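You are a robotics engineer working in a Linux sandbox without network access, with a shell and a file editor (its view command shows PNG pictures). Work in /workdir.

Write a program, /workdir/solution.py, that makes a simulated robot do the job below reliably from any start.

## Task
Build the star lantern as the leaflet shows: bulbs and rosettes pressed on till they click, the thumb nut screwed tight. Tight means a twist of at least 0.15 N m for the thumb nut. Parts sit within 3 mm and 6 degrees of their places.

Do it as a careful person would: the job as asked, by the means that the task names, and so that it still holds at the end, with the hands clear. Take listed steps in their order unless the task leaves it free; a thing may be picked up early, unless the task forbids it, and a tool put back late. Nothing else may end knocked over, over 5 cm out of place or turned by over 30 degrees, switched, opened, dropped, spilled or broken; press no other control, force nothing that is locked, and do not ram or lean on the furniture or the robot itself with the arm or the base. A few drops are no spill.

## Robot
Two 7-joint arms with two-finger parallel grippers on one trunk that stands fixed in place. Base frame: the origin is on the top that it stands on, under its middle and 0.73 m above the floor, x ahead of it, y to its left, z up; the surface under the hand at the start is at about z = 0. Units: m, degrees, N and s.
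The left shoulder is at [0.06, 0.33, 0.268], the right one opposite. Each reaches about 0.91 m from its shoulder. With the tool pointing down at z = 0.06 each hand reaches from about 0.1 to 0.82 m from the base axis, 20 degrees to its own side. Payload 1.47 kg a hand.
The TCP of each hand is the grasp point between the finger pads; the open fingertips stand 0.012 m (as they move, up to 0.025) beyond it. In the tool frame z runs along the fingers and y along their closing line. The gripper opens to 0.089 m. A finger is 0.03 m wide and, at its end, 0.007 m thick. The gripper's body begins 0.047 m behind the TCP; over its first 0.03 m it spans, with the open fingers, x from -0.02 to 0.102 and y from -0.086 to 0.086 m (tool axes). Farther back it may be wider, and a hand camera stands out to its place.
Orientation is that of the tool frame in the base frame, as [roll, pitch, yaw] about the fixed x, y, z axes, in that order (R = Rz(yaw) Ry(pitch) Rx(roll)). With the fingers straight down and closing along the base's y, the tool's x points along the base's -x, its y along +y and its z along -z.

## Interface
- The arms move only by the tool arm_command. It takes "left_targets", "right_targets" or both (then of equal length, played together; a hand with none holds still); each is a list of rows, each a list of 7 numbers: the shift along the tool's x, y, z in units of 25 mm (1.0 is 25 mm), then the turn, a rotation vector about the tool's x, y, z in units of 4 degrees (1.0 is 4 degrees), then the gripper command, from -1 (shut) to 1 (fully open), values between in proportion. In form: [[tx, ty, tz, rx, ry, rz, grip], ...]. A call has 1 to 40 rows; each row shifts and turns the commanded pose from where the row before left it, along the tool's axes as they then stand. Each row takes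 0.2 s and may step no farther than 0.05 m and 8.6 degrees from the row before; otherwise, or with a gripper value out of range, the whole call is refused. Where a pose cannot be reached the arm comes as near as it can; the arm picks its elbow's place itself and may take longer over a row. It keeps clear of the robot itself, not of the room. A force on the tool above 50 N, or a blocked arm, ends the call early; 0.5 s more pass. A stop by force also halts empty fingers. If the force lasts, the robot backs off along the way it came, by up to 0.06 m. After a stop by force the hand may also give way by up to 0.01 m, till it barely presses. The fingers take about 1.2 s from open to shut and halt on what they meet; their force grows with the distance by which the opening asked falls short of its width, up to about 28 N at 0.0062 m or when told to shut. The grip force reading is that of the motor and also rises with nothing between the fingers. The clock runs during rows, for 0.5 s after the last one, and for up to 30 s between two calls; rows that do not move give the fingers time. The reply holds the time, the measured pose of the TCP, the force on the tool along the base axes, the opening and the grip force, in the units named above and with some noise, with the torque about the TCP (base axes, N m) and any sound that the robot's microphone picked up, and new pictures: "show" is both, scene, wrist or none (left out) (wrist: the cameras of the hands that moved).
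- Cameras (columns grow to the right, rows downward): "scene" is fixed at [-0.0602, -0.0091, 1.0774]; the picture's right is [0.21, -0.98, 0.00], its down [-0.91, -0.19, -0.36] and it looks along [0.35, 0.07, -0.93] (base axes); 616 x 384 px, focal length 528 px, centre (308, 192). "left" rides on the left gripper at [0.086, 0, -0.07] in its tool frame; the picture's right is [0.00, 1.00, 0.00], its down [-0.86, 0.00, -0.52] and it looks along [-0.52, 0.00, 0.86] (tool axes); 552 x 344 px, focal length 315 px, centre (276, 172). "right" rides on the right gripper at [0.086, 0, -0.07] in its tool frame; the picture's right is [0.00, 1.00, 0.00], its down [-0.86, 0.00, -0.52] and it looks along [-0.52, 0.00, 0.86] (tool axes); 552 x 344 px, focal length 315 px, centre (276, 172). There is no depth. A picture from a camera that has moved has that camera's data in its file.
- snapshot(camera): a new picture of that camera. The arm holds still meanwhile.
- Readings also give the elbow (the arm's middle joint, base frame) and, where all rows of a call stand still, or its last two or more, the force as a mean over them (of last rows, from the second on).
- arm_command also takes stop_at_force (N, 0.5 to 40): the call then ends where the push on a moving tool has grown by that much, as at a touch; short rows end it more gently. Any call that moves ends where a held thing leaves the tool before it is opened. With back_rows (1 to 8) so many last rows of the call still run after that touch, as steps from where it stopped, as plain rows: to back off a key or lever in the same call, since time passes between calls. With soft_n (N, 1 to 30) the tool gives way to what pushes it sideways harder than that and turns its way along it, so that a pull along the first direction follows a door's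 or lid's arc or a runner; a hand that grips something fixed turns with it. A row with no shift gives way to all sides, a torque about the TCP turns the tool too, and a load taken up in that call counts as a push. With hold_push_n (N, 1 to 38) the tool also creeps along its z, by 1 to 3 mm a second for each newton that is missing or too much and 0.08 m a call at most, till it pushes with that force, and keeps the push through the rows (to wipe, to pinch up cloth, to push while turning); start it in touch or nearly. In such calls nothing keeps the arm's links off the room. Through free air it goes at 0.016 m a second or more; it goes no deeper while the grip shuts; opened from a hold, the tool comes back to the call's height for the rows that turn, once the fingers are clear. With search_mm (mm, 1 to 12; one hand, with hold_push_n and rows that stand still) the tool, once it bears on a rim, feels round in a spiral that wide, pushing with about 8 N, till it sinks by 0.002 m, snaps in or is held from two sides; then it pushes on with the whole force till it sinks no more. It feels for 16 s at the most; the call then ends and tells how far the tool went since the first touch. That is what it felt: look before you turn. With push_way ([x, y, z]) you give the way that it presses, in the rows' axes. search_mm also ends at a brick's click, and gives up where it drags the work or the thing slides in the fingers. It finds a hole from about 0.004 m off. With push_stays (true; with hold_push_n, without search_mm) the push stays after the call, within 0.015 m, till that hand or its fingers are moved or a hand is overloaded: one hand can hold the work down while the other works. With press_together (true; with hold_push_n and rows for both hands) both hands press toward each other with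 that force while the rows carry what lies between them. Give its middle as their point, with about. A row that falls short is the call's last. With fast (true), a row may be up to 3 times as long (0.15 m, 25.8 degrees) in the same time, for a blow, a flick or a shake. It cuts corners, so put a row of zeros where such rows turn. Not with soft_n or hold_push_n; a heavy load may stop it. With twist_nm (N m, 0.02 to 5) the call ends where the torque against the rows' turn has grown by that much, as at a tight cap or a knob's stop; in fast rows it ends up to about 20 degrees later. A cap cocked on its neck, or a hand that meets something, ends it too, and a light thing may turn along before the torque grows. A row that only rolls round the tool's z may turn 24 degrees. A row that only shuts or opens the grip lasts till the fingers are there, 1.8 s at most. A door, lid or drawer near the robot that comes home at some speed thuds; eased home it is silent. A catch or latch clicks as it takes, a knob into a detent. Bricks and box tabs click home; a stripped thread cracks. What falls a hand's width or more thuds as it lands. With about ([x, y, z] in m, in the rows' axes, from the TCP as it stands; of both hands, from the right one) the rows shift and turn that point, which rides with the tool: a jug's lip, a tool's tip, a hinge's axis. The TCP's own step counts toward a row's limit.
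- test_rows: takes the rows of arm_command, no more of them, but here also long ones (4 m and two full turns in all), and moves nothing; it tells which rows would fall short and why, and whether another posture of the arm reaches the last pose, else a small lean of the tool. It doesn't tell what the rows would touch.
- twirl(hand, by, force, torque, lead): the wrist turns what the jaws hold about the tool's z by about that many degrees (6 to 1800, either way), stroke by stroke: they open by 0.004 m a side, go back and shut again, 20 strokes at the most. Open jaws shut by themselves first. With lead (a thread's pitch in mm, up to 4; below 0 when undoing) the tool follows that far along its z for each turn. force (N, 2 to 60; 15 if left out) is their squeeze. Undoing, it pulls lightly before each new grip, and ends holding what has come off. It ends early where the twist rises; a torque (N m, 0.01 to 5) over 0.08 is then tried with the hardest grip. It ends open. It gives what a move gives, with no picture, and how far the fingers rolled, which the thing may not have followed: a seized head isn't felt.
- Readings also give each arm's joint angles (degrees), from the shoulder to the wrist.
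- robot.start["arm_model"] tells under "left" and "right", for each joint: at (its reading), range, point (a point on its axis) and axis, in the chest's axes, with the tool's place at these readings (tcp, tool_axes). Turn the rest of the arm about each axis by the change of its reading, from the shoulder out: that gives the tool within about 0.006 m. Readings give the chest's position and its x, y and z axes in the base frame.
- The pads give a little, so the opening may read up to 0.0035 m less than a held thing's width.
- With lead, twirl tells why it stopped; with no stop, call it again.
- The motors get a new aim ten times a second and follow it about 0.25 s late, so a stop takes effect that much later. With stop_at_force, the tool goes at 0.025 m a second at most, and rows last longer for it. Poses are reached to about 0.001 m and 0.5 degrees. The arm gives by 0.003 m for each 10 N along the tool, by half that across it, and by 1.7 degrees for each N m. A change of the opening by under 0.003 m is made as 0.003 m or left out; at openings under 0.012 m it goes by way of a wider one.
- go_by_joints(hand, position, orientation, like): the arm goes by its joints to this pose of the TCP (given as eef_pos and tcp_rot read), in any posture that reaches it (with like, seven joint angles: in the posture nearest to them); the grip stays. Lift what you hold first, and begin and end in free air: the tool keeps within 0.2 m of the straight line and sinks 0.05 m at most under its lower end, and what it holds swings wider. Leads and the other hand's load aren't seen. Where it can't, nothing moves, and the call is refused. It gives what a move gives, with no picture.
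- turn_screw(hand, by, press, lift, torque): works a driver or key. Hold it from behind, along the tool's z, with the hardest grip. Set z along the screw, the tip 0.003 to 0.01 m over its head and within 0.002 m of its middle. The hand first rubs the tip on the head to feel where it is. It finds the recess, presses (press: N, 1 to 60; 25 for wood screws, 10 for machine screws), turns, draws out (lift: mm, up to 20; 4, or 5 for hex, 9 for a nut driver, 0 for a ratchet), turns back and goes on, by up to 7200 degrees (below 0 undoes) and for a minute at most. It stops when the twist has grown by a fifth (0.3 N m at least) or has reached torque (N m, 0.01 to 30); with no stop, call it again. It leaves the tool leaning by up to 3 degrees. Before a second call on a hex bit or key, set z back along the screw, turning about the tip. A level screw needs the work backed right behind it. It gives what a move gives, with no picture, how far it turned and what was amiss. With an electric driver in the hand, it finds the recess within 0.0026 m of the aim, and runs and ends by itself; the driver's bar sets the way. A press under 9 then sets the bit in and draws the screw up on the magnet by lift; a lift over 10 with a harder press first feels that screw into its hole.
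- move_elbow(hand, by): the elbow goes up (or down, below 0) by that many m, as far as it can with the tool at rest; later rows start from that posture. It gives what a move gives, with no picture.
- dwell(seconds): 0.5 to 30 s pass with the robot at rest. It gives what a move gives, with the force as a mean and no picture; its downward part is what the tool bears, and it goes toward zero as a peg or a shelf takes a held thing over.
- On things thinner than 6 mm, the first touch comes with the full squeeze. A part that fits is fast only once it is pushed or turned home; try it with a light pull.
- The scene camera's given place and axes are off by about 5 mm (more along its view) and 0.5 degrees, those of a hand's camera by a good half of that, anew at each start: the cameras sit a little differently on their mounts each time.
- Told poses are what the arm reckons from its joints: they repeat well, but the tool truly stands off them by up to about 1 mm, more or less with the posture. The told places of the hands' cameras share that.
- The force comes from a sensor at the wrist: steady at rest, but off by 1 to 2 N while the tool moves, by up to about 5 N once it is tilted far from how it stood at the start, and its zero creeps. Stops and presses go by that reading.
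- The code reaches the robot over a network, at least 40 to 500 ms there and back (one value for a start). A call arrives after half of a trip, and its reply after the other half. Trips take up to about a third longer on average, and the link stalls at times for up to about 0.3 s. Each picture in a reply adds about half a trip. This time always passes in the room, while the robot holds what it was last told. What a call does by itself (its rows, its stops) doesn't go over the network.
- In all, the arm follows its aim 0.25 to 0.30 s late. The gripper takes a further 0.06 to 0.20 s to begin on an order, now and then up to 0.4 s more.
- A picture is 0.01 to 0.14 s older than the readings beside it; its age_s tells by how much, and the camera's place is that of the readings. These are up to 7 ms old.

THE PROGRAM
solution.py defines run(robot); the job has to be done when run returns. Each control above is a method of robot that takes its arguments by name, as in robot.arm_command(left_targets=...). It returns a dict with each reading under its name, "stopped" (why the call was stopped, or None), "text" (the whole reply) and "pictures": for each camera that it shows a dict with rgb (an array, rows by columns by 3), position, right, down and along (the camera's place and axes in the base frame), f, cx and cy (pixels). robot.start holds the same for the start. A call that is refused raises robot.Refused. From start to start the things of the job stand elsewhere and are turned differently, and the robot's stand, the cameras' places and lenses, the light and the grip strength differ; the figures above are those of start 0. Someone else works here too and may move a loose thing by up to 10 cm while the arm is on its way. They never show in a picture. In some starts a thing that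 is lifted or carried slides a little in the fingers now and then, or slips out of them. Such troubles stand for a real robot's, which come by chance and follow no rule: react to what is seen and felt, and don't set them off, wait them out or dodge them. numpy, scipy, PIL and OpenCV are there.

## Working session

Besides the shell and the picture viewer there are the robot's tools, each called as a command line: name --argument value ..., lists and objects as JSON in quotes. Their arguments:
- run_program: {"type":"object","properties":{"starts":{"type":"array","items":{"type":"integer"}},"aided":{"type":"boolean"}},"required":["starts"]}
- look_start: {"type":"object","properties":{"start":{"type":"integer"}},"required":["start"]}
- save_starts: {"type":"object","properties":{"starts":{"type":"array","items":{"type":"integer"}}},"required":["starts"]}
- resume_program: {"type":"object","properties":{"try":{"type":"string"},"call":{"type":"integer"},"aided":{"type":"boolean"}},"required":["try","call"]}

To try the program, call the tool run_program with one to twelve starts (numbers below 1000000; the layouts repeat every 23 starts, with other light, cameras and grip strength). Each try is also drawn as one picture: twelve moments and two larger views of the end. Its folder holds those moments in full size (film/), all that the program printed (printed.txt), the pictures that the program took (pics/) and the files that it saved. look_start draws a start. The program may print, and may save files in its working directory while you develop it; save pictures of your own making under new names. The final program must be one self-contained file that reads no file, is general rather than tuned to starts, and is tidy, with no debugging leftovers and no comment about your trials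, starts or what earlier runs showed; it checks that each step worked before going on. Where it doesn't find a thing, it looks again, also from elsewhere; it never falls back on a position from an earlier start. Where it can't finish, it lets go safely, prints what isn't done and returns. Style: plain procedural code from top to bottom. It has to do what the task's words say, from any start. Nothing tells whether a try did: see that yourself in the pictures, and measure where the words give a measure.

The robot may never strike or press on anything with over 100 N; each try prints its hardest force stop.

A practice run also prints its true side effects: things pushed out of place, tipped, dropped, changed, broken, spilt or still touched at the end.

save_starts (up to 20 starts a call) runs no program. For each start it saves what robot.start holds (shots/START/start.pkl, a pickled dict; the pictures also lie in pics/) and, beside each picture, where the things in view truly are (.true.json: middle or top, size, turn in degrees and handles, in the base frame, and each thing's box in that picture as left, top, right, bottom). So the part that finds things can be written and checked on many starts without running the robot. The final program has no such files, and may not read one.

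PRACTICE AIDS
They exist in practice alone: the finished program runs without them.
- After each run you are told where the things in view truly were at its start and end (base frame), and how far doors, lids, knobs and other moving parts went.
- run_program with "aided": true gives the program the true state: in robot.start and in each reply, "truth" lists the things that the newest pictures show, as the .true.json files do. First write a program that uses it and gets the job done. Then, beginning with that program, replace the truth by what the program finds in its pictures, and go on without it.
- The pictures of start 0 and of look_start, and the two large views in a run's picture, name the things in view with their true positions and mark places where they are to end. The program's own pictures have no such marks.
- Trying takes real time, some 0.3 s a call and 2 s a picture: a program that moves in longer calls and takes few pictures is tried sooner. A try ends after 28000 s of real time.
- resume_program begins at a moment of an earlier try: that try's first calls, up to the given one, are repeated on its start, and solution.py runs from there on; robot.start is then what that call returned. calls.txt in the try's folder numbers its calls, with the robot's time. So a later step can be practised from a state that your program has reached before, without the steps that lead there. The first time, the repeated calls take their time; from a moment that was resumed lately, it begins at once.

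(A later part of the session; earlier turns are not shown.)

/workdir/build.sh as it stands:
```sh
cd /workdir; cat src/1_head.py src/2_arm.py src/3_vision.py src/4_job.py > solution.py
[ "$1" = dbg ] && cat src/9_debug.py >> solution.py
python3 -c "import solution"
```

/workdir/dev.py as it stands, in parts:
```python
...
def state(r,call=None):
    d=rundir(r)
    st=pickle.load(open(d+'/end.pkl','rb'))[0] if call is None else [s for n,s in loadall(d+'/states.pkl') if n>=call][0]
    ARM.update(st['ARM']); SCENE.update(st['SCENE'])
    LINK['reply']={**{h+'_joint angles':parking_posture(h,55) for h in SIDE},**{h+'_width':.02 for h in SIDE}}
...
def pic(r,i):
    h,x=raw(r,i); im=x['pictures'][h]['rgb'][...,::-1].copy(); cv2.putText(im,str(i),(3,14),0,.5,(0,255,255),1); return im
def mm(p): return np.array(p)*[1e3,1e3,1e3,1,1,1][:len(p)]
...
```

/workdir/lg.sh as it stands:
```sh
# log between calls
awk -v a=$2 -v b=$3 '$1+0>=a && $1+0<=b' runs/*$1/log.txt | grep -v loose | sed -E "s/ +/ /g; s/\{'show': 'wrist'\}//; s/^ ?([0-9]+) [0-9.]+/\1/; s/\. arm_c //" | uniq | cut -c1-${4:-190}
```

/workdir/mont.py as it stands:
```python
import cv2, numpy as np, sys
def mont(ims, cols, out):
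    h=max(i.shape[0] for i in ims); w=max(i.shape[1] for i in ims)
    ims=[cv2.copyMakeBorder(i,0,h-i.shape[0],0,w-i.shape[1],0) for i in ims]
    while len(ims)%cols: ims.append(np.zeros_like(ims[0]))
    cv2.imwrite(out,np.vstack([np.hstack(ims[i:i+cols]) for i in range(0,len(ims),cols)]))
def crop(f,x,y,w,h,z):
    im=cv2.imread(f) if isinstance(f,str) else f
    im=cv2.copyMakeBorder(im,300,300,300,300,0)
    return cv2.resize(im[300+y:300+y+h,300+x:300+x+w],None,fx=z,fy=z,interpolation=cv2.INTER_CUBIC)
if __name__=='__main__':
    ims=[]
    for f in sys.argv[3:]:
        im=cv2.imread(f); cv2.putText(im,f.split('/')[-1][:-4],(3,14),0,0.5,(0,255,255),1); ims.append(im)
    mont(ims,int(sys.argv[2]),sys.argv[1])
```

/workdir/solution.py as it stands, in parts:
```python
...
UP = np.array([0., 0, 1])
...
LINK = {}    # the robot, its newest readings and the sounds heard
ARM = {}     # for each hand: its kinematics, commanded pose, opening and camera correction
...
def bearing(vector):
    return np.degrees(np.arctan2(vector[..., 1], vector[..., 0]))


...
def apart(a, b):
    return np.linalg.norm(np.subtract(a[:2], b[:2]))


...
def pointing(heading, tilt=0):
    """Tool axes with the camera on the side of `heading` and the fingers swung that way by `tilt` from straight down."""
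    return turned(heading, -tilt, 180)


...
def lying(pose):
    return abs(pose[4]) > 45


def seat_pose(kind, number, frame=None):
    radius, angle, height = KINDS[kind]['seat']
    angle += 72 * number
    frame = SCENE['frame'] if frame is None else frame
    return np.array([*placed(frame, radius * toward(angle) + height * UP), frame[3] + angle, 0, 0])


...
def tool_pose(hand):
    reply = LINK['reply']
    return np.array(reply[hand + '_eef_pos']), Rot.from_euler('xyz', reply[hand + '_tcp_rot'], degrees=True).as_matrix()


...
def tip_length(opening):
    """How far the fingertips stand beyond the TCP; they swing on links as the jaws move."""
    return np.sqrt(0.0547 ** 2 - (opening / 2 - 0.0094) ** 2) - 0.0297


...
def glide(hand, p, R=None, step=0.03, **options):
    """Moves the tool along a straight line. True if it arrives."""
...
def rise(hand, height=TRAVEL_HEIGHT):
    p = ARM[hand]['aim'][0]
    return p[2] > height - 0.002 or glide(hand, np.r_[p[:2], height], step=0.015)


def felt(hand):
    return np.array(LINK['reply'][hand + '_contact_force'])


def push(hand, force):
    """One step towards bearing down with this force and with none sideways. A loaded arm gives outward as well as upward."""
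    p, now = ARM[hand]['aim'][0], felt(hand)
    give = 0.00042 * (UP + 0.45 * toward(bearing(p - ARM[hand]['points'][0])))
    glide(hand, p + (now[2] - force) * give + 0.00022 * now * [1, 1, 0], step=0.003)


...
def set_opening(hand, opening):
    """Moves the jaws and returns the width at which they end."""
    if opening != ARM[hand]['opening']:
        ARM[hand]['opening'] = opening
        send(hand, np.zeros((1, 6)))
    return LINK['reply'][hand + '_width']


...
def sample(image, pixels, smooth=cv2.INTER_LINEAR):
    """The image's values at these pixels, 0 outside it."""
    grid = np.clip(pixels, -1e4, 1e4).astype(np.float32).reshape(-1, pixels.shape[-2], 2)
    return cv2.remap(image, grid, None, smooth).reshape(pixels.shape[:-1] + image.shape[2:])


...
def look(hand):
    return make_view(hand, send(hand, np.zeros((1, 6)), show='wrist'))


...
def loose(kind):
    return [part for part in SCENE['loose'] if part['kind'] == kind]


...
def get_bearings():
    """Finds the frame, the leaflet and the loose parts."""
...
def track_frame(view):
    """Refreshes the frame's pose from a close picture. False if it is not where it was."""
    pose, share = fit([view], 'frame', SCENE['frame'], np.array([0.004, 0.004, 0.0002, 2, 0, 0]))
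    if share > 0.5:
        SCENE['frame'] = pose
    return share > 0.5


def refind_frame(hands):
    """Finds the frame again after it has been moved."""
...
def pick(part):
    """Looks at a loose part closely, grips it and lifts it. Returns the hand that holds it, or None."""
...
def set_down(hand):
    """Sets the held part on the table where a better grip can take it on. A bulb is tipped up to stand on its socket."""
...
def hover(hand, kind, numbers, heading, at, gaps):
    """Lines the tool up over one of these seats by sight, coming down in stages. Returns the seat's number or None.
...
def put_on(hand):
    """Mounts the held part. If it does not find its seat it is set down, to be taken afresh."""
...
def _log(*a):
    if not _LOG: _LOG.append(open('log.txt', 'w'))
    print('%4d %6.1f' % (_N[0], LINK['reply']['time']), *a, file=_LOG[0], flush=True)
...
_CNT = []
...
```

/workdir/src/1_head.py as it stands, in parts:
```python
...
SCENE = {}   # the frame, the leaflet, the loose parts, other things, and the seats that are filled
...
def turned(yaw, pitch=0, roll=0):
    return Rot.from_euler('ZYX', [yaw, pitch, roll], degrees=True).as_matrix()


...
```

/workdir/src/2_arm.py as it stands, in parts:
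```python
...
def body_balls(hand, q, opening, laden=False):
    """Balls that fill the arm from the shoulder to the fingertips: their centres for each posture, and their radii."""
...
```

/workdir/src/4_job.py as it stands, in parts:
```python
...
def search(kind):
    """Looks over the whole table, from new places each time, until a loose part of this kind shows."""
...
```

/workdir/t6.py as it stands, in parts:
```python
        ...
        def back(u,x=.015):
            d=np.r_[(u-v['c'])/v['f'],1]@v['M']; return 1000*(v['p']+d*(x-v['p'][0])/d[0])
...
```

```bash
cd /workdir && ls runs/017_start2/film | tr '\n' ' '; python3 - <<'E'
import cv2,glob,numpy as np
from mont import mont
ims=[]
for r,idx in (('2',[-2,-1]),('0',[-2,-1]),('9',[-2,-1])):
    f=sorted(glob.glob(f'runs/017_start{r}/film/*.png'))
    for i in idx: ims.append(cv2.resize(cv2.imread(f[i]),(720,450)))
mont(ims,2,'v/a.png')
E
bash lg.sh 017_start9 222 231 170; bash lg.sh 017_start0 295 312 130
```

```text
00_0s.png 01_39s.png 02_95s.png 03_135s.png 04_190s.png 05_297s.png 06_413s.png 07_632s.png 08_743s.png 09_870s.png 10_1071s.png 11_1229s.png 222 r [160.3 93. 54. ] F [-0.2, -0.1, -0.2] w 13.6 
223 r [153.8 92.9 139.7] F [-0.2, -0.1, -0.1] w 13.6 
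223 picked right [-17.8 0. 21.8]
223 SET_DOWN right
223 ranked 240 -> 228 [('r', 0.02, 0, None)]
223 ranked 384 -> 212 [('r', 0.02, 180, 0)]
223 ranked 384 -> 111 [('r', 1.03, None, None)]
224 . go_by r [346.7 -9.9 188.1] F [0.1, 0.2, 0.8] w 13.6 [ 36 9 6 111 11 78 -123] 
225 . go_by r [ 457.8 -119.1 140.7] F [-0.7, 0.5, 1.7] w 13.6 [ 6 38 4 90 33 102 -148] the right wrist leant on something, up to 23 N | stops so far: 1 | stopped (right h
227 r [ 458.9 -119.3 138.2] F [-0.6, 0.5, 1.7] w 13.6 the right wrist leant on something, up to 51 N | hardest press of base, trunk or arm so far: 50 N | stops so far: 2 
228 r [ 459.8 -119.2 136.5] F [-0.8, 0.3, 1.8] w 13.6 {'stop_at_force': 2} the right wrist leant on something, up to 57 N | hardest press of base, trunk or arm so far: 56
229 r [ 459.9 -119.2 136.5] F [-0.5, 0.4, 1.7] w 20.8 the right wrist leant on something, up to 9 N | heard: thud | hardest press of base, trunk or arm so far: 56 N | sto
230 r [ 460.2 -119.1 139.8] F [-0.6, 0.5, 1.8] w 20.8 the right wrist leant on something, up to 9 N | hardest press of base, trunk or arm so far: 56 N | stops so far: 3
230 end set_down None
230 PICK bulb [ 450. -115. 0. 150. 0. 0.]
230 ranked 240 -> 228 [('r', 0.08, 0, None)]
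230 ranked 336 -> 212 [('r', 0.09, 165, 0)]
231 r [ 460.1 -119.1 139.5] F [-0.7, 0.5, 1.7] w 24.8 hardest press of base, trunk or arm so far: 56 N | stops so far: 3
295 l [ 255.6 -206. 28.4] F [0.1, 0.2, -0.5] w 24.8 {'stop_at_force': 4} 
296 l [ 255.6 -206.1 28.4] F [-0.1, 0.2, -0.2] w 13.6 
297 l [ 255.5 -206.7 55.6] F [-0.1, 0.0, -1.0] w 13.6 
298 l [ 255.5 -206.5 140.7] F [0.1, 0.1, -0.5] w 13.6 
298 picked left [ 0.3 0. 28.3]
298 PUT_ON left
298 ranked 80 -> 76 [('l', 0.08, 150, None)]
299 . go_by l [353.5 144. 140.4] F [0.1, 0.0, -0.6] w 13.6 [ 33 -16 0 149 0 47 -97] 
301 l [353.2 144.9 140.6] F [0.1, 0.2, -0.5] w 13.6  
301 view 51 left
301 fit bulb [51] [352.7 144.4 112.3 85. -0.4 -0. ] moved [-0.4 -0.4 0. -0. 0. 0. ] share 0.59
301 fit frame [51] [345.3 91.8 0.3 6.1 0. 0. ] moved [ 2.6 -5.7 -0. 0.5 0. 0. ] share 0.13
301 REFIND_FRAME
301 ranked 72 -> 63 [('l', 0.06, None, None)]
302 . go_by l [362.1 171.7 318.5] F [0.0, 0.2, -0.4] w 13.6 [ 12 -28 -1 132 25 79 -99] 
304 l [362.1 171.5 318.3] F [0.0, 0.2, -0.3] w 13.6  
304 view 52 left
304 fit bulb [52] [ 359.6 159.9 292.7 -253.6 20.6 0. ] moved [ 0.7 -0. 0. -0.5 0. 0. ] share 0.46
304 fit frame [52] [385.2 196.1 8.9 333.1 0. 0. ] moved [-0.8 0.1 8.9 0.1 0. 0. ] share 0.90
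304 end refind_frame None
304 ranked 80 -> 73 [('l', 0.21, 150, None)]
305 . go_by l [363.7 239.2 139.5] F [0.0, 0.4, -0.9] w 13.6 [ 17 -23 0 155 0 48 -73] 
307 l [364.1 239.2 139.7] F [0.1, 0.1, -0.4] w 13.6  
307 view 53 left
307 fit bulb [53] [363.6 238.7 111.4 124.5 -0.4 0.3] moved [-0.3 -0.3 0. 0. 0. 0. ] share 0.60
307 fit frame [53] [386.6 196.2 9.5 -26.5 0. 0. ] moved [1.4 0.1 0.6 0.4 0. 0. ] share 0.50
308 l [364.6 239.9 61.4] F [0.1, 0.1, -0.5] w 13.6 
309 l [364.7 239.8 61.7] F [0.1, 0.1, -0.5] w 13.6  
309 view 54 left
309 fit bulb [54] [363.4 239. 33.4 125. 0. 0.1] moved [-1.3 -0.5 0. 0. 0. 0. ] share 0.37
309 fit frame [54] [387.3 195.9 10. -26.1 0. 0. ] moved [ 0.6 -0.3 0.5 0.4 0. 0. ] share 0.36
310 l [364.2 239.3 140.1] F [-0.1, 0.2, -0.6] w 13.6 
310 REFIND_FRAME
310 ranked 72 -> 61 [('l', 0.07, None, None)]
311 . go_by l [386.4 273.1 327.8] F [-0.1, 0.2, -0.4] w 13.6 [ -8 -29 0 131 25 83 -102] 
```

View /workdir/v/a.png

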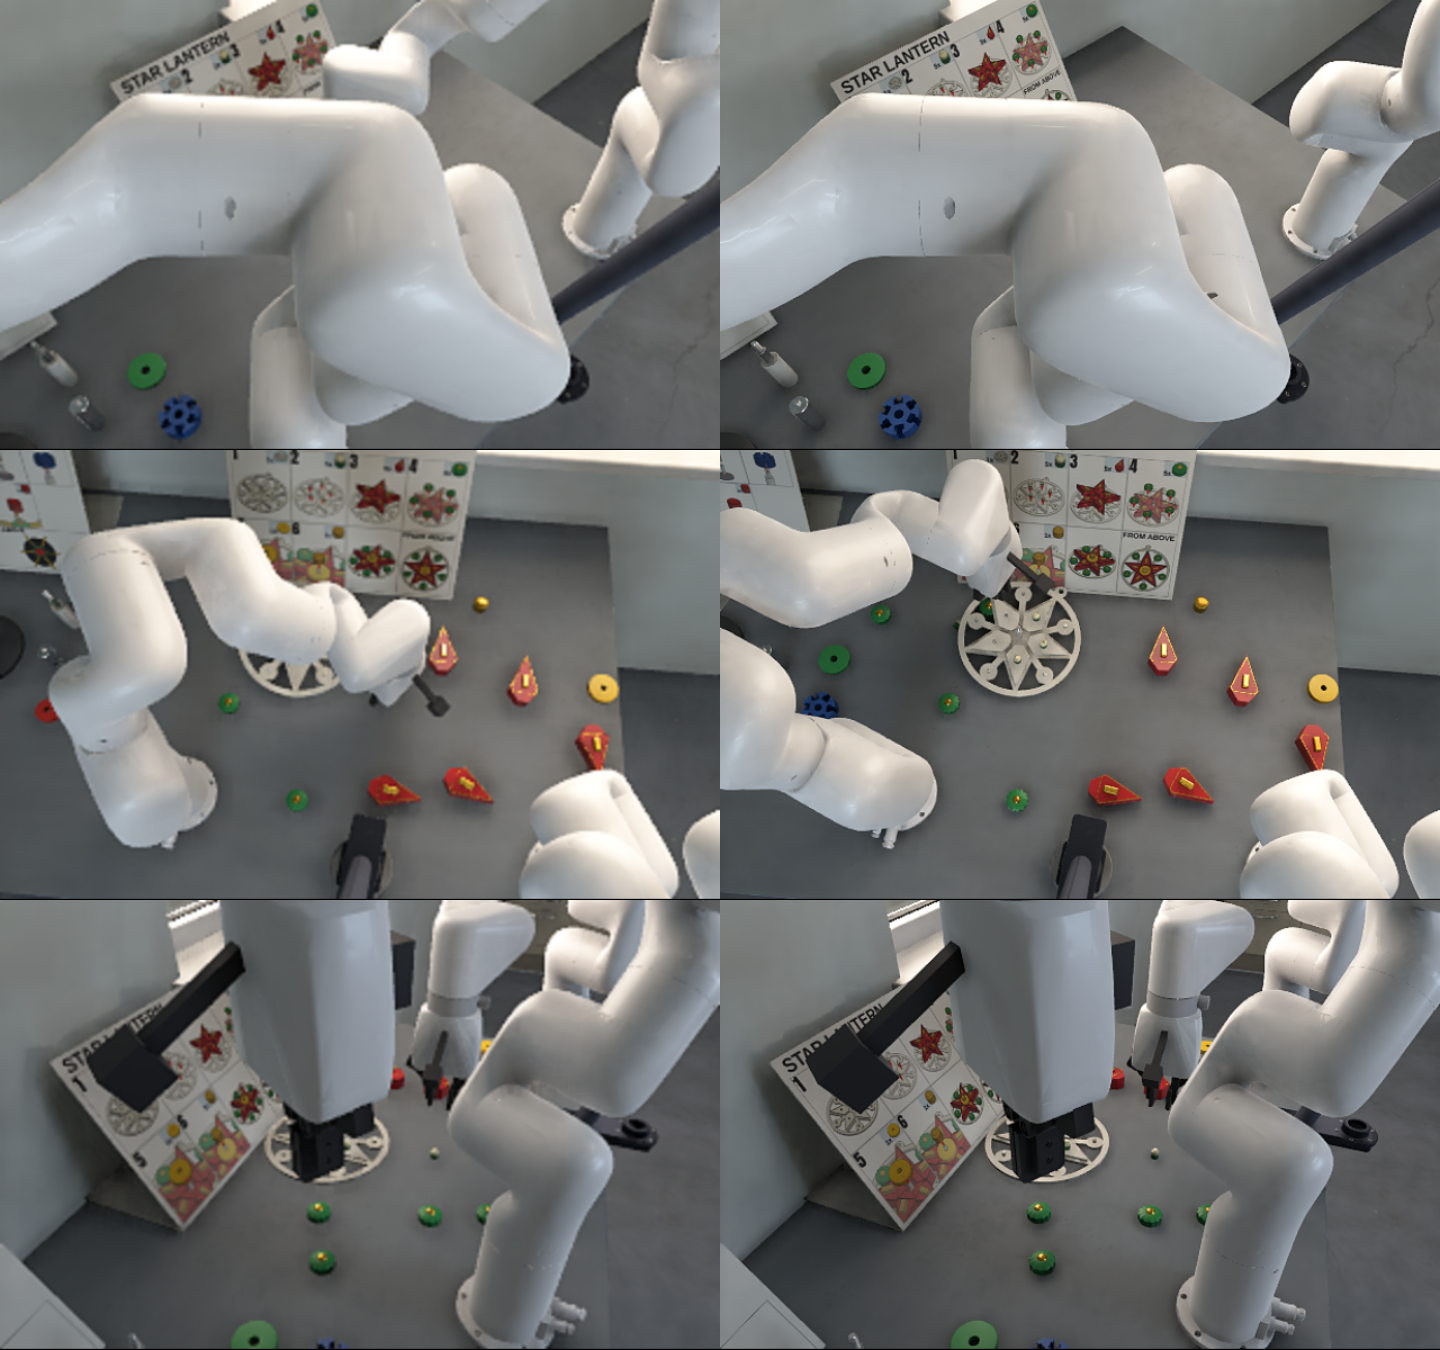

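```bash
cd /workdir
grep -h -m1 leaflet runs/017_*/log.txt | cut -c1-120; grep -A8 REFIND runs/017_start9/log.txt | grep -E 'fit frame' ; grep -A8 REFIND runs/017_start12/log.txt | grep -E 'fit frame'; cat > t16.py <<'E'
from dev import *
r='017_start9'; state(r,213)
c,rad=body_balls('right',np.array([[6,38,4,90,33,102,-148.]]),.014)
L=SCENE['leaflet']; loc=(c[0]-L[:3])@turned(L[3])
for i in range(10,18): print(i,mm(c[0,i]),mm(loc[i]),rad[i])
ims=[pic(r,i) for i in (2,6,7,48,50)]+[pic('017_start0',52)]
mont(ims,3,'v/a.png')
E
python3 t16.py; bash lg.sh 017_start12 198 216 130
```

```text
  61   83.1   frame [341.4  95.9   0.8   5.9   0.    0. ] leaflet [490.5 130.8   0.    6.8   0.    0. ] [array([-0.3,  0
  61  104.9   frame [352.1  72.4   0.8 356.4   0.    0. ] leaflet [515.9  75.7   0.   -3.8   0.    0. ] [array([-2.3, -1
  62   90.8   frame [377.3 -12.6  -0.3   1.4   0.    0. ] leaflet [531.9  19.4   0.    3.8   0.    0. ] [array([ 1.9,  1
  62   87.7   frame [291.6  -5.1   0.8 271.7   0.    0. ] leaflet [498.2  42.8   0.    3.    0.    0. ] [array([ 0.3, -1
  61   84.8   frame [358.9  38.5  -0.    0.9   0.    0. ] leaflet [509.8 158.1   0.   -0.8   0.    0. ] [array([-0.4, -2
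 272  399.7    fit frame [48] [423.2  79.2  -0.4 304.3   0.    0. ] moved [ 1.2  1.2 -0.4  1.3  0.   0. ] share 1.00
 219  437.3    fit frame [41] [357.3  97.6   1.4 339.7   0.    0. ] moved [ 1.3  1.6  1.4 -0.8  0.   0. ] share 0.99
10 [ 468.8 -270.5  415.8] [ -35.4 -429.1  415.8] 0.046
11 [ 518.3 -248.5  385.9] [  13.8 -406.4  385.9] 0.046
12 [ 565.  -206.4  373.8] [  59.9 -363.8  373.8] 0.035
13 [ 603.7 -198.8  343.1] [  98.5 -355.7  343.1] 0.045
14 [ 592.7 -246.3  317.5] [  88.2 -403.2  317.5] 0.048
15 [ 643.2 -228.8  263.4] [ 138.4 -385.1  263.4] 0.048
16 [ 598.3 -202.3  233.6] [  93.2 -359.3  233.6] 0.045
17 [ 557.1 -178.1  206.4] [  51.7 -335.5  206.4] 0.042
198 l [399.1 70.4 51.9] F [-0.1, 0.0, 0.1] w 14.0 
199 l [399.1 70.5 52.1] F [-0.2, 0.1, -0.1] w 14.0  
199 view 38 left
199 fit bulb [38] [397.9 70.2 24.2 59.1 -0. -0.1] moved [-0.9 -0.4 0. -0. 0. 0. ] share 0.54
199 fit frame [38] [351.2 73.2 0.6 357.1 0. 0. ] moved [-0.2 -0.1 0.3 0. 0. 0. ] share 1.00
200 l [399.2 70.5 48.3] F [-0.1, 0.1, -0.2] w 14.0 
200 short 8.8 [-0.3 -0. ]
201 l [399.2 70.2 44.2] F [-0.3, 0.3, -0.2] w 14.0 {'stop_at_force': 3} stopped in row 7 (left hand): touch
201 short 4.7 [-0.3 -0.3]
202 l [396.5 70.1 36.9] F [-0.4, 0.3, 0.6] w 13.3 {'hold_push_n': 9, 'search_mm': 3} the left tool went since the first touch: [-0
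202 short -2.6 [-2.9 -0.4]
203 l [396.6 70. 37. ] F [-0.3, 0.0, 0.0] w 21.2 
204 l [396.2 70.5 140.1] F [-0.4, -0.1, -0.4] w 21.2 
204 PRESS_HOME left bulb 0
204 TOUCH_TOP left bulb 0
204 ranked 40 -> 38 [('l', 0.0, 0, None)]
206 l [396.2 70.3 139.9] F [-0.2, 0.0, -0.3] w 21.2  
206 view 39 left
206 fit frame [39] [340.4 79.8 0.3 354.3 0. 0. ] moved [-10.8 6.7 -0.3 -2.8 0. 0. ] share 1.00
207 l [387.8 75.3 66.3] F [-0.3, 0.3, -0.2] w 21.2 
208 l [388. 75.2 66.6] F [-0.2, 0.2, -0.2] w 0.0 
209 l [388.5 75. 55.3] F [-0.3, 0.2, 0.3] w 0.0 {'stop_at_force': 3} stopped in row 8 (left hand): touch
209 end touch_top 0.002038883798805494
210 l [386.9 75.8 51.6] F [-0.3, 0.1, -0.3] w 0.0 
211 l [385. 77.2 48.1] F [-0.3, 0.0, -0.3] w 0.0 
212 l [385.4 77.1 139.7] F [-0.1, -0.2, -0.2] w 0.0 
212 TOUCH_TOP left bulb 0
212 ranked 40 -> 38 [('l', 0.0, 0, None)]
213 l [385.4 77.3 139.2] F [-0.4, 0.2, -0.4] w 20.9 
215 l [385.3 77.2 139.2] F [-0.2, 0.2, -0.2] w 20.9  
215 view 40 left
215 fit frame [40] [341.1 88.6 0.2 352. 0. 0. ] moved [ 0.7 8.8 -0. -2.3 0. 0. ] share 0.10
215 REFIND_FRAME
215 ranked 72 -> 62 [('l', 0.09, None, None)]
216 l [385.3 77.2 139.2] F [-0.2, 0.2, -0.4] w 14.0 
```

View /workdir/v/a.png

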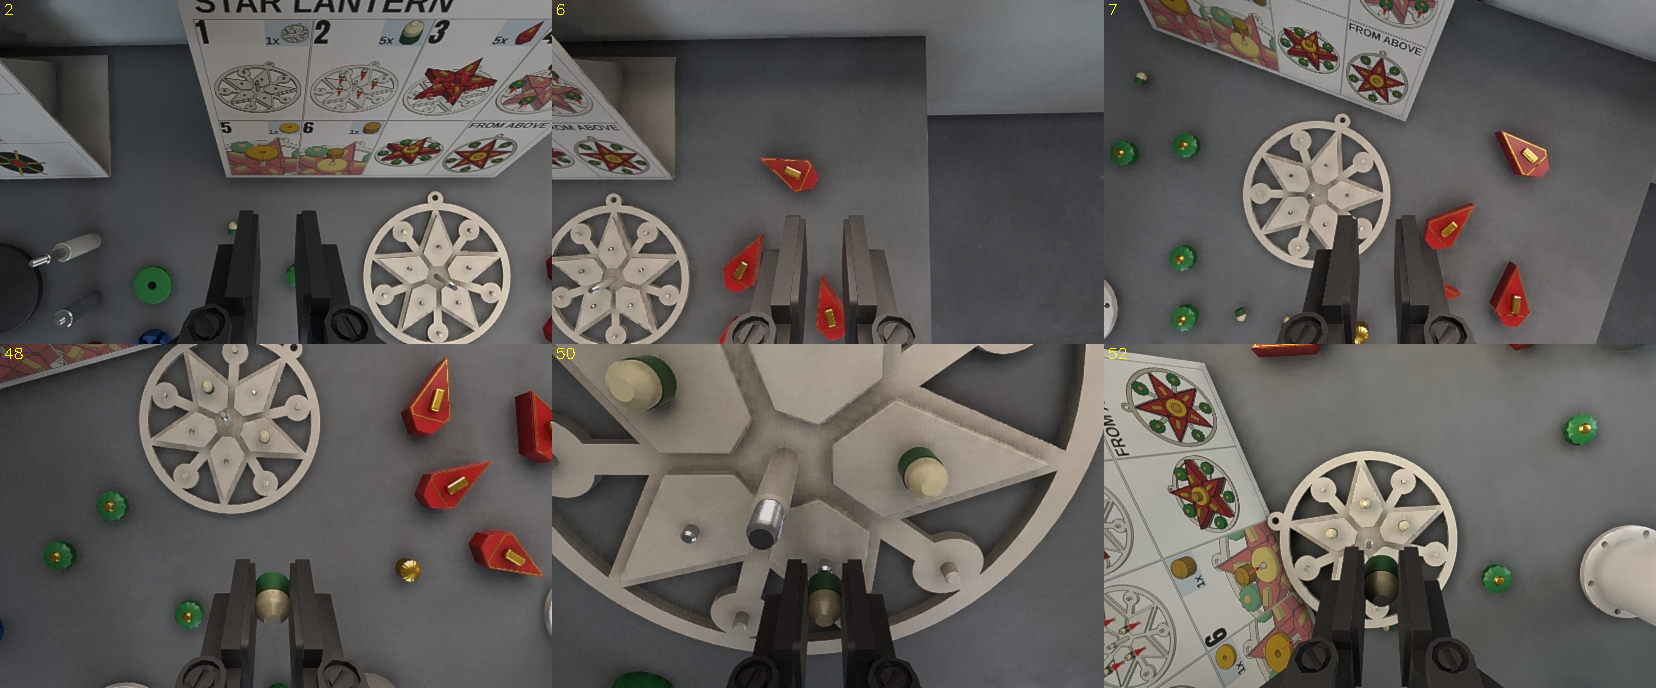

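```bash
cd /workdir && bash lg.sh 017_start0 239 252 100 | grep -v -E 'view|ranked|PICK|end'; echo; bash lg.sh 017_start9 185 196 100 | grep -v -E 'view|ranked|PICK|end'; echo;  bash lg.sh 017_start12 223 234 100 | grep -v -E 'view|ranked|PICK|end'; for r in 0 2 3 9 12; do echo == $r; grep 'fit frame' runs/017_start$r/log.txt | python3 -c "
import sys,re
o=[]
for l in sys.stdin:
    m=[float(x) for x in re.search(r'moved \[([^\]]*)',l).group(1).split()]
    if int(l.split()[0])>70 and max(abs(m[0]),abs(m[1]),abs(m[3]))>1.6: o.append('%s(%.0f,%.0f,%.0f)'%(l.split()[0],m[0],m[1],m[3]))
print(' '.join(o))"; done
```

```text
240 r [306.6 65.9 140. ] F [0.1, -0.4, -0.4] w 20.9  
240 fit frame [44] [342.7 97.5 0.4 5.7 0. 0. ] moved [0.2 0. 0.1 0. 0. 0. ] share 1.00
241 r [306. 66.2 67.1] F [0.0, -0.5, 0.0] w 20.9 
242 r [306. 66.1 67.3] F [0.2, -0.4, 0.0] w 0.0 
243 r [306.5 66.6 55. ] F [0.1, -0.6, 0.6] w 0.0 {'stop_at_force': 3} stopped in row 9 (right hand):
244 r [306.5 65.6 54.8] F [-0.1, -1.3, 6.7] w 0.0 
245 r [306.4 65.4 54.6] F [0.1, -0.3, 10.7] w 0.0 
246 r [306.5 65.4 54.5] F [-0.2, -1.2, 17.4] w 0.0 
247 r [306.7 65.7 54.4] F [-0.9, -1.9, 24.2] w 0.0 
248 r [306.3 65. 54.1] F [0.0, -1.1, 28.5] w 0.0 
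249 r [306. 65. 53.4] F [-0.3, -1.2, 33.7] w 0.0 heard: snap
250 r [306.3 65.3 53.7] F [0.7, 2.0, 9.6] w 0.0 
251 r [305.1 63.6 50.8] F [0.0, -0.6, -0.2] w 0.0 
252 r [305.5 63.9 140.9] F [0.2, -0.5, -0.1] w 0.0 

185 l [374.9 -7. 67.1] F [-0.2, 0.5, 0.3] w 20.8 
186 l [374.8 -7. 66.9] F [-0.2, 0.4, 0.3] w 0.0 
187 l [375.1 -7.2 55. ] F [-0.2, 0.4, 0.7] w 0.0 {'stop_at_force': 3} stopped in row 9 (left hand): 
188 l [374.9 -7.1 54.8] F [0.1, 0.1, 6.9] w 0.0 
189 l [375.1 -7.1 54.7] F [-0.6, 0.6, 12.2] w 0.0 
190 l [375. -7.1 54.5] F [-0.6, 0.7, 18.7] w 0.0 
191 l [375. -6.9 53.4] F [0.1, -0.9, 22.6] w 0.0 heard: snap
192 l [375.2 -7. 53.6] F [1.4, -1.9, 6.1] w 0.0 
193 l [374.5 -6.7 53.6] F [0.9, 0.4, 2.7] w 0.0 
194 l [368.4 -3.2 46.9] F [-3.1, 1.3, -4.1] w 0.0 
195 l [373.1 -6.3 52.4] F [-0.2, 0.2, 0.0] w 0.0 
196 l [373.2 -6.3 140.1] F [-0.2, 0.4, -0.1] w 0.0 

223 l [402.4 80.5 140.3] F [-0.4, 0.0, -0.4] w 20.9  
223 fit frame [42] [357.2 97.8 0.5 339.7 0. 0. ] moved [-0.1 0.2 -0.9 -0. 0. 0. ] share 0.99
224 l [401.9 80.8 67.3] F [-0.4, 0.1, -0.2] w 20.9 
225 l [401.9 80.8 67.5] F [-0.3, 0.1, -0.2] w 0.0 
226 l [402.3 80.7 55.3] F [-0.3, 0.2, 0.4] w 0.0 {'stop_at_force': 3} stopped in row 8 (left hand): 
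227 l [402.3 80.7 55.1] F [-0.1, 0.1, 6.3] w 0.0 
228 l [402.3 80.7 54.9] F [-0.7, 0.3, 11.7] w 0.0 
229 l [402.2 80.8 54.8] F [-1.0, 0.9, 18.8] w 0.0 
230 l [402.2 81.5 53.8] F [-1.5, 0.9, 23.3] w 0.0 heard: snap
231 l [401.9 81.7 54.2] F [2.1, -0.2, 3.6] w 0.0 
232 l [402. 81.7 54.1] F [0.0, -0.5, 3.0] w 0.0 
233 l [401.2 81.6 54. ] F [-0.2, 0.0, -0.2] w 0.0 
234 l [401.8 81.9 139.7] F [-0.6, 0.2, -0.3] w 0.0 
== 0
104(2,-0,-0) 301(3,-6,0) 349(2,4,3) 358(2,4,3) 367(3,4,3) 369(-0,-3,-2)
== 2
205(-5,5,1) 320(8,-0,-3) 446(-3,4,-0) 723(-3,-1,-0)
== 3
331(-2,-1,1) 469(-4,1,-3) 752(-2,4,-0)
== 9
269(2,2,-2)
== 12
100(1,2,0) 154(-1,-2,1) 206(-11,7,-3) 215(1,9,-2) 345(-2,0,-1) 572(-2,0,0)
```

```bash
cd /workdir && bash lg.sh 017_start2 254 262 100 | grep -v -E 'view|ranked|PICK|end|fit bulb'; grep 'fit frame' runs/017_start2/log.txt | awk '$1>250 && $1<325' | cut -c1-120
cat > ex9.py <<'E'

def build():
    import random
    get_bearings()
    kind='bulb'
    while not SCENE['filled']:
        hand = pick(min(loose(kind), key=lambda part: (len(part['failed']), lying(part['pose']), -part['credit'])))
        if hand and (lying(ARM[hand]['load']['pose']) or ARM[hand]['load']['tilt']): set_down(hand)
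        elif hand: put_on(hand)
    number=SCENE['filled'][0][1]
    V=dict(A=(0,0,0,0),B=(4,6,0,0),C=(0,0,0.0055,0),D=(4,6,0.0035,0),E=(0,0,0,0.008))
    while LINK['reply']['time']<1500:
        for v in random.sample(list(V),5):
            rx,ry,dy,op=V[v]; _CNT.clear()
            reach=0.0178+tip_length(op)
            set_opening(hand,op)
            R=pointing(bearing(ARM[hand]['aim'][1][:,0]))
            R2=R@Rot.from_rotvec([rx,ry,0],degrees=True).as_matrix()
            top=seat_pose(kind,number)[:3]+0.0178*UP-R2@[0,dy,tip_length(op)]
            f0=SCENE['frame'].copy()
            glide(hand,top+0.007*UP,R2,step=.015)
            glide(hand,top-0.006*UP,step=.002,stop_at_force=3)
            z0=tool_pose(hand)[0][2]; tr=[]
            for F in (12,20,7,3,2,1,0.5,-1):
                if tool_pose(hand)[0][2]>z0-0.003: push(hand,F); tr.append(round(felt(hand)[2]))
            ARM[hand]['aim']=tool_pose(hand)
            glide(hand,ARM[hand]['aim'][0]+0.01*UP)
            glide(hand,np.r_[top[:2],0.1],R)
            ok=track_frame(look(hand))
            if not ok:
                rise(hand); refind_frame([hand])
            _log('VAR',v,tr,'moved %.1f %.1f'%(1e3*apart(f0,SCENE['frame']),SCENE['frame'][3]-f0[3]))
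            if SCENE['frame'][2]>0.004: return
            if not ok and hover(hand, kind, [number], 0, reach * UP, [0.04]) is None: return
E
bash build.sh dbg; cat ex9.py >> solution.py
```

```text
254 r [334.2 -37.9 50.9] F [-0.2, 0.2, -0.6] w 13.6  
254 fit frame [46] [372.1 -9.3 0.1 2. 0. 0. ] moved [ 0.1 -0.1 0. -0.1 0. 0. ] share 0.99
255 r [333.8 -38.8 47.1] F [0.1, 0.4, -0.4] w 13.6 
255 short 8.6 [-0.7 0.1]
256 r [334.4 -38. 43.8] F [-0.1, 0.2, 0.1] w 13.6 {'stop_at_force': 3} stopped in row 5 (right hand)
256 short 5.3 [-0.1 0.9]
257 r [339.7 -36.6 41.6] F [-0.2, 0.0, -3.0] w 13.6 {'hold_push_n': 9, 'search_mm': 3} the right too
258 r [340.3 -36.6 40.3] F [-0.2, 0.5, -2.8] w 13.6 
259 r [339.9 -37.5 38.7] F [-0.1, 0.5, -1.8] w 13.6 
259 short 0.2 [5.6 1.3]
260 r [340. -37.5 38.8] F [0.0, 0.1, -0.2] w 20.8 
261 r [338.9 -36.9 140.8] F [-0.6, 0.2, -0.6] w 20.8 
262 r [339. -36.7 141. ] F [-0.6, 0.3, -0.3] w 24.8 
 252  414.1    fit frame [45] [371.9  -9.2   0.1   2.    0.    0. ] moved [ 0.1 -0.3  0.2  0.   0.   0. ] share 1.00
 254  418.4    fit frame [46] [372.1  -9.3   0.1   2.    0.    0. ] moved [ 0.1 -0.1  0.  -0.1  0.   0. ] share 0.99
 320  529.5    fit frame [53] [380.2  -9.7   0.1  -1.2   0.    0. ] moved [ 8.1 -0.3 -0.1 -3.2  0.   0. ] share 1.00
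 322  533.0    fit frame [54] [380.1  -9.7  -0.   -1.3   0.    0. ] moved [-0.1  0.  -0.1 -0.   0.   0. ] share 1.00
```

run_program --starts '[0,4,5,9,12]'

```text
start 0: the program ran to its end; ended at 1559 s after 1394 calls; force stops 0; side effects: none; picture: runs/018_start0/film.png
truly, at the start (base frame, m): lantern frame middle [0.35, 0.098, 0.029], turned -84.0 degrees; star point middle [0.383, -0.225, 0.019], turned 2.0 degrees; star point middle [0.132, -0.033, 0.019], turned -92.0 degrees; star point middle [0.273, -0.361, 0.019], turned -167.0 degrees; star point middle [0.412, -0.071, 0.019], turned 8.0 degrees; star point middle [0.166, -0.156, 0.019], turned -110.0 degrees; centre disc middle [0.398, -0.372, 0.006], turned 48.0 degrees; rosette middle [0.234, 0.292, 0.009], turned -133.0 degrees; plug-in bulb middle [0.216, 0.229, 0.007], turned 48.0 degrees; rosette middle [0.514, 0.468, 0.009], turned -152.0 degrees; plug-in bulb middle [0.126, 0.199, 0.007], turned 57.0 degrees; rosette middle [0.38, 0.469, 0.009], turned -144.0 degrees; plug-in bulb middle [0.429, 0.358, 0.007], turned 37.0 degrees; rosette middle [0.088, 0.13, 0.009], turned -43.0 degrees; plug-in bulb middle [0.39, 0.319, 0.007], turned -23.0 degrees; rosette middle [0.438, 0.268, 0.009], turned -88.0 degrees
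truly, at the end (base frame, m): lantern frame middle [0.382, 0.095, 0.029], turned -106.0 degrees; star point middle [0.383, -0.225, 0.019], turned 2.0 degrees; star point middle [0.132, -0.033, 0.019], turned -92.0 degrees; star point middle [0.273, -0.361, 0.019], turned -167.0 degrees; star point middle [0.412, -0.071, 0.019], turned 8.0 degrees; star point middle [0.166, -0.156, 0.019], turned -110.0 degrees; centre disc middle [0.398, -0.372, 0.006], turned 48.0 degrees; rosette middle [0.234, 0.292, 0.009], turned -133.0 degrees; plug-in bulb middle [0.216, 0.229, 0.007], turned 48.0 degrees; rosette middle [0.514, 0.468, 0.009], turned -152.0 degrees; plug-in bulb middle [0.126, 0.199, 0.007], turned 57.0 degrees; rosette middle [0.38, 0.469, 0.009], turned -144.0 degrees; plug-in bulb middle [0.419, 0.085, 0.02], turned 53.0 degrees; rosette middle [0.088, 0.13, 0.009], turned -43.0 degrees; plug-in bulb middle [0.39, 0.319, 0.007], turned -23.0 degrees; rosette middle [0.438, 0.268, 0.009], turned -88.0 degrees
filled 1 cpu 23

start 4: the program ran to its end; ended at 406 s after 322 calls; force stops 1, the hardest at 50 N; side effects: none; picture: runs/018_start4/film.png
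truly, at the start (base frame, m): lantern frame middle [0.348, -0.034, 0.029], turned -91.0 degrees; star point middle [0.13, -0.012, 0.019], turned 178.0 degrees; star point middle [0.491, -0.37, 0.019], turned -99.0 degrees; star point middle [0.217, -0.407, 0.019], turned 93.0 degrees; star point middle [0.36, -0.2, 0.019], turned 10.0 degrees; star point middle [0.354, -0.297, 0.019], turned 25.0 degrees; centre disc middle [0.316, -0.449, 0.006], turned 56.0 degrees; plug-in bulb middle [0.363, 0.347, 0.007], turned 176.0 degrees; plug-in bulb middle [0.228, 0.117, 0.007], turned 167.0 degrees; rosette middle [0.39, 0.285, 0.009], turned -106.0 degrees; plug-in bulb middle [0.234, -0.172, 0.007], turned 20.0 degrees; rosette middle [0.309, 0.361, 0.009], turned -85.0 degrees; rosette middle [0.433, 0.134, 0.009], turned 108.0 degrees; plug-in bulb middle [0.329, 0.18, 0.007], turned 81.0 degrees; rosette middle [0.489, 0.297, 0.009], turned -141.0 degrees; thumb nut middle [0.529, -0.246, 0.012], turned -93.0 degrees
truly, at the end (base frame, m): lantern frame middle [0.44, -0.02, 0.069], turned -83.0 degrees; star point middle [0.13, -0.012, 0.019], turned 178.0 degrees; star point middle [0.491, -0.37, 0.019], turned -99.0 degrees; star point middle [0.217, -0.407, 0.019], turned 93.0 degrees; star point middle [0.36, -0.2, 0.019], turned 10.0 degrees; star point middle [0.354, -0.297, 0.019], turned 25.0 degrees; centre disc middle [0.316, -0.449, 0.006], turned 56.0 degrees; plug-in bulb middle [0.401, -0.052, 0.044], turned 45.0 degrees; rosette middle [0.185, 0.347, 0.009], turned 76.0 degrees; plug-in bulb middle [0.228, 0.117, 0.007], turned 167.0 degrees; rosette middle [0.39, 0.285, 0.009], turned -106.0 degrees; plug-in bulb middle [0.234, -0.172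, 0.007], turned 20.0 degrees; rosette middle [0.309, 0.361, 0.009], turned -85.0 degrees; plug-in bulb middle [0.043, 0.14, 0.007], turned -68.0 degrees; rosette middle [0.433, 0.134, 0.009], turned 108.0 degrees; plug-in bulb middle [0.329, 0.18, 0.007], turned 81.0 degrees
filled 1 cpu 16

start 5: the program ran to its end; ended at 430 s after 334 calls; force stops 0; side effects: none; picture: runs/018_start5/film.png
truly, at the start (base frame, m): lantern frame middle [0.374, -0.015, 0.029], turned -87.0 degrees; star point middle [0.145, 0.095, 0.019], turned 3.0 degrees; star point middle [0.289, -0.263, 0.019], turned -150.0 degrees; star point middle [0.3, -0.364, 0.019], turned -19.0 degrees; star point middle [0.398, -0.244, 0.019], turned 98.0 degrees; star point middle [0.441, -0.4, 0.019], turned -51.0 degrees; centre disc middle [0.158, -0.274, 0.006], turned 24.0 degrees; plug-in bulb middle [0.363, 0.288, 0.007], turned -57.0 degrees; plug-in bulb middle [0.44, 0.247, 0.007], turned 39.0 degrees; rosette middle [0.43, 0.348, 0.009], turned -118.0 degrees; plug-in bulb middle [0.204, -0.004, 0.007], turned 82.0 degrees; rosette middle [0.284, 0.264, 0.009], turned 13.0 degrees; plug-in bulb middle [0.191, 0.205, 0.007], turned -87.0 degrees; rosette middle [0.197, 0.306, 0.009], turned 99.0 degrees; plug-in bulb middle [0.355, 0.235, 0.007], turned -81.0 degrees; rosette middle [0.258, 0.16, 0.009], turned 123.0 degrees
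truly, at the end (base frame, m): lantern frame middle [0.177, 0.027, 0.043], turned -162.0 degrees; star point middle [0.084, 0.137, 0.019], turned -8.0 degrees; star point middle [0.289, -0.263, 0.019], turned -150.0 degrees; star point middle [0.3, -0.364, 0.019], turned -19.0 degrees; star point middle [0.398, -0.244, 0.019], turned 98.0 degrees; star point middle [0.441, -0.4, 0.019], turned -51.0 degrees; centre disc middle [0.158, -0.274, 0.006], turned 24.0 degrees; plug-in bulb middle [0.363, 0.288, 0.007], turned -57.0 degrees; rosette middle [0.118, 0.215, 0.009], turned 121.0 degrees; plug-in bulb middle [0.221, 0.036, 0.03], turned 130.0 degrees; rosette middle [0.43, 0.348, 0.009], turned -118.0 degrees; plug-in bulb middle [0.195, 0.19, 0.007], turned -77.0 degrees; rosette middle [0.284, 0.264, 0.009], turned 13.0 degrees; plug-in bulb middle [0.193, 0.206, 0.007], turned 2.0 degrees; rosette middle [0.197, 0.306, 0.009], turned 99.0 degrees; plug-in bulb middle [0.355, 0.235, 0.007], turned -81.0 degrees
filled 1 cpu 14

start 9: the program ran to its end; ended at 1530 s after 1404 calls; force stops 0; side effects: none; picture: runs/018_start9/film.png
truly, at the start (base frame, m): lantern frame middle [0.368, 0.039, 0.029], turned -89.0 degrees; star point middle [0.28, -0.177, 0.019], turned -72.0 degrees; star point middle [0.166, -0.226, 0.019], turned -135.0 degrees; star point middle [0.32, -0.294, 0.019], turned 15.0 degrees; star point middle [0.389, -0.17, 0.019], turned -29.0 degrees; star point middle [0.528, -0.232, 0.019], turned 66.0 degrees; centre disc middle [0.203, -0.388, 0.006], turned -21.0 degrees; plug-in bulb middle [0.172, 0.354, 0.007], turned 103.0 degrees; rosette middle [0.109, 0.165, 0.009], turned 76.0 degrees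; plug-in bulb middle [0.434, 0.358, 0.007], turned -3.0 degrees; plug-in bulb middle [0.142, 0.085, 0.007], turned -146.0 degrees; rosette middle [0.36, 0.256, 0.009], turned -15.0 degrees; plug-in bulb middle [0.156, 0.013, 0.007], turned -1.0 degrees; rosette middle [0.316, 0.343, 0.009], turned 45.0 degrees; rosette middle [0.195, 0.2, 0.009], turned 142.0 degrees; thumb nut middle [0.181, -0.098, 0.012], turned -108.0 degrees
truly, at the end (base frame, m): lantern frame middle [0.405, 0.064, 0.029], turned -107.0 degrees; star point middle [0.28, -0.177, 0.019], turned -72.0 degrees; star point middle [0.166, -0.226, 0.019], turned -135.0 degrees; star point middle [0.32, -0.294, 0.019], turned 15.0 degrees; star point middle [0.389, -0.17, 0.019], turned -29.0 degrees; star point middle [0.528, -0.232, 0.019], turned 66.0 degrees; centre disc middle [0.203, -0.388, 0.006], turned -21.0 degrees; plug-in bulb middle [0.172, 0.354, 0.007], turned 103.0 degrees; rosette middle [0.109, 0.165, 0.009], turned 76.0 degrees; plug-in bulb middle [0.424, 0.107, 0.02], turned -129.0 degrees; plug-in bulb middle [0.142, 0.085, 0.007], turned -146.0 degrees; rosette middle [0.36, 0.256, 0.009], turned -15.0 degrees; plug-in bulb middle [0.156, 0.013, 0.007], turned -1.0 degrees; rosette middle [0.316, 0.343, 0.009], turned 45.0 degrees; rosette middle [0.195, 0.2, 0.009], turned 142.0 degrees; thumb nut middle [0.181, -0.098, 0.012], turned -108.0 degrees
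filled 1 cpu 23

start 12: the program ran to its end; ended at 277 s after 149 calls; force stops 1, the hardest at 368 N; side effects: none; picture: runs/018_start12/film.png
truly, at the start (base frame, m): lantern frame middle [0.36, 0.073, 0.029], turned -94.0 degrees; star point middle [0.151, -0.167, 0.019], turned -86.0 degrees; star point middle [0.124, 0.093, 0.019], turned -3.0 degrees; star point middle [0.287, -0.276, 0.019], turned -154.0 degrees; star point middle [0.333, -0.136, 0.019], turned 1.0 degrees; star point middle [0.422, -0.278, 0.019], turned 67.0 degrees; centre disc middle [0.161, -0.36, 0.006], turned 145.0 degrees; plug-in bulb middle [0.568, 0.4, 0.007], turned 9.0 degrees; rosette middle [0.381, 0.405, 0.009], turned 95.0 degrees; plug-in bulb middle [0.312, 0.399, 0.007], turned 42.0 degrees; rosette middle [0.411, 0.297, 0.009], turned -135.0 degrees; plug-in bulb middle [0.19, 0.162, 0.007], turned -6.0 degrees; rosette middle [0.236, 0.302, 0.009], turned -155.0 degrees; plug-in bulb middle [0.107, 0.183, 0.007], turned -17.0 degrees; rosette middle [0.39, 0.229, 0.009], turned -178.0 degrees; plug-in bulb middle [0.291, 0.258, 0.007], turned -111.0 degrees
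truly, at the end (base frame, m): lantern frame middle [0.173, 0.183, 0.044], turned -57.0 degrees; star point middle [0.151, -0.167, 0.019], turned -86.0 degrees; star point middle [0.047, 0.118, 0.019], turned 4.0 degrees; star point middle [0.287, -0.276, 0.019], turned -154.0 degrees; star point middle [0.333, -0.136, 0.019], turned 1.0 degrees; star point middle [0.422, -0.278, 0.019], turned 67.0 degrees; centre disc middle [0.161, -0.36, 0.006], turned 145.0 degrees; plug-in bulb middle [0.568, 0.4, 0.007], turned 9.0 degrees; rosette middle [0.381, 0.405, 0.009], turned 95.0 degrees; plug-in bulb middle [0.312, 0.399, 0.007], turned 42.0 degrees; rosette middle [0.411, 0.297, 0.009], turned -135.0 degrees; rosette middle [0.236, 0.302, 0.009], turned -155.0 degrees; rosette middle [0.39, 0.229, 0.009], turned -178.0 degrees; plug-in bulb middle [0.202, 0.146, 0.038], turned 147.0 degrees; rosette middle [0.483, 0.253, 0.009], turned -98.0 degrees; thumb nut middle [0.218, -0.071, 0.012], turned 71.0 degrees
filled 1 cpu 13
```

```bash
cd /workdir; grep -h VAR runs/018_*/log.txt | awk '{print $4}' | sort | uniq -c | tr '\n' ' '; grep VAR runs/018_*/log.txt | awk '$(NF-1)>2' | sed -E 's/ +/ /g; s/runs.018_//; s/.log.txt//' | cut -c1-110; grep -h -o 'stops so far.*' runs/018_*/log.txt | cut -c1-60 | sort | uniq -c | sort -rn | head -5
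```

```text
     45 A      46 B      44 C      44 D      45 E start0: 168 238.7 VAR E [6, 16, 8, 5, 0, 0, 0, 0] moved 13.4 -13.6
start0: 688 797.0 VAR E [6, 16, 6, 4, -1] moved 19.9 0.8
start0:1097 1237.8 VAR E [6, 15, 8, 6, -1] moved 29.0 -10.0
start12: 113 221.3 VAR A [6, 12] moved 11.2 -0.1
start12: 131 247.3 VAR B [6, 17, 10, 5, -1, 0, 0, 0] moved 20.3 14.3
start12: 148 273.4 VAR E [0] moved 199.0 20.2
start4: 131 196.2 VAR B [8, 15, 10, 5, 3, 2, 1, 0] moved 5.0 -6.4
start4: 321 401.6 VAR E [5, 16, -2] moved 103.7 13.2
start5: 332 425.7 VAR B [7, 19, 8, 5, 3, 3, 1, 0] moved 200.0 -3.5
start9: 142 220.1 VAR C [0] moved 50.0 -21.4
    190 stops so far: 1, the hardest at 50 N
     25 stops so far: 1, the hardest at 368 N
     11 stops so far: 1, the hardest at 50 N | stopped in row 6 (lef
      4 stops so far: 1, the hardest at 50 N | stopped in row 7 (lef
      1 stops so far: 1, the hardest at 50 N | stopped in row 12 (le
```

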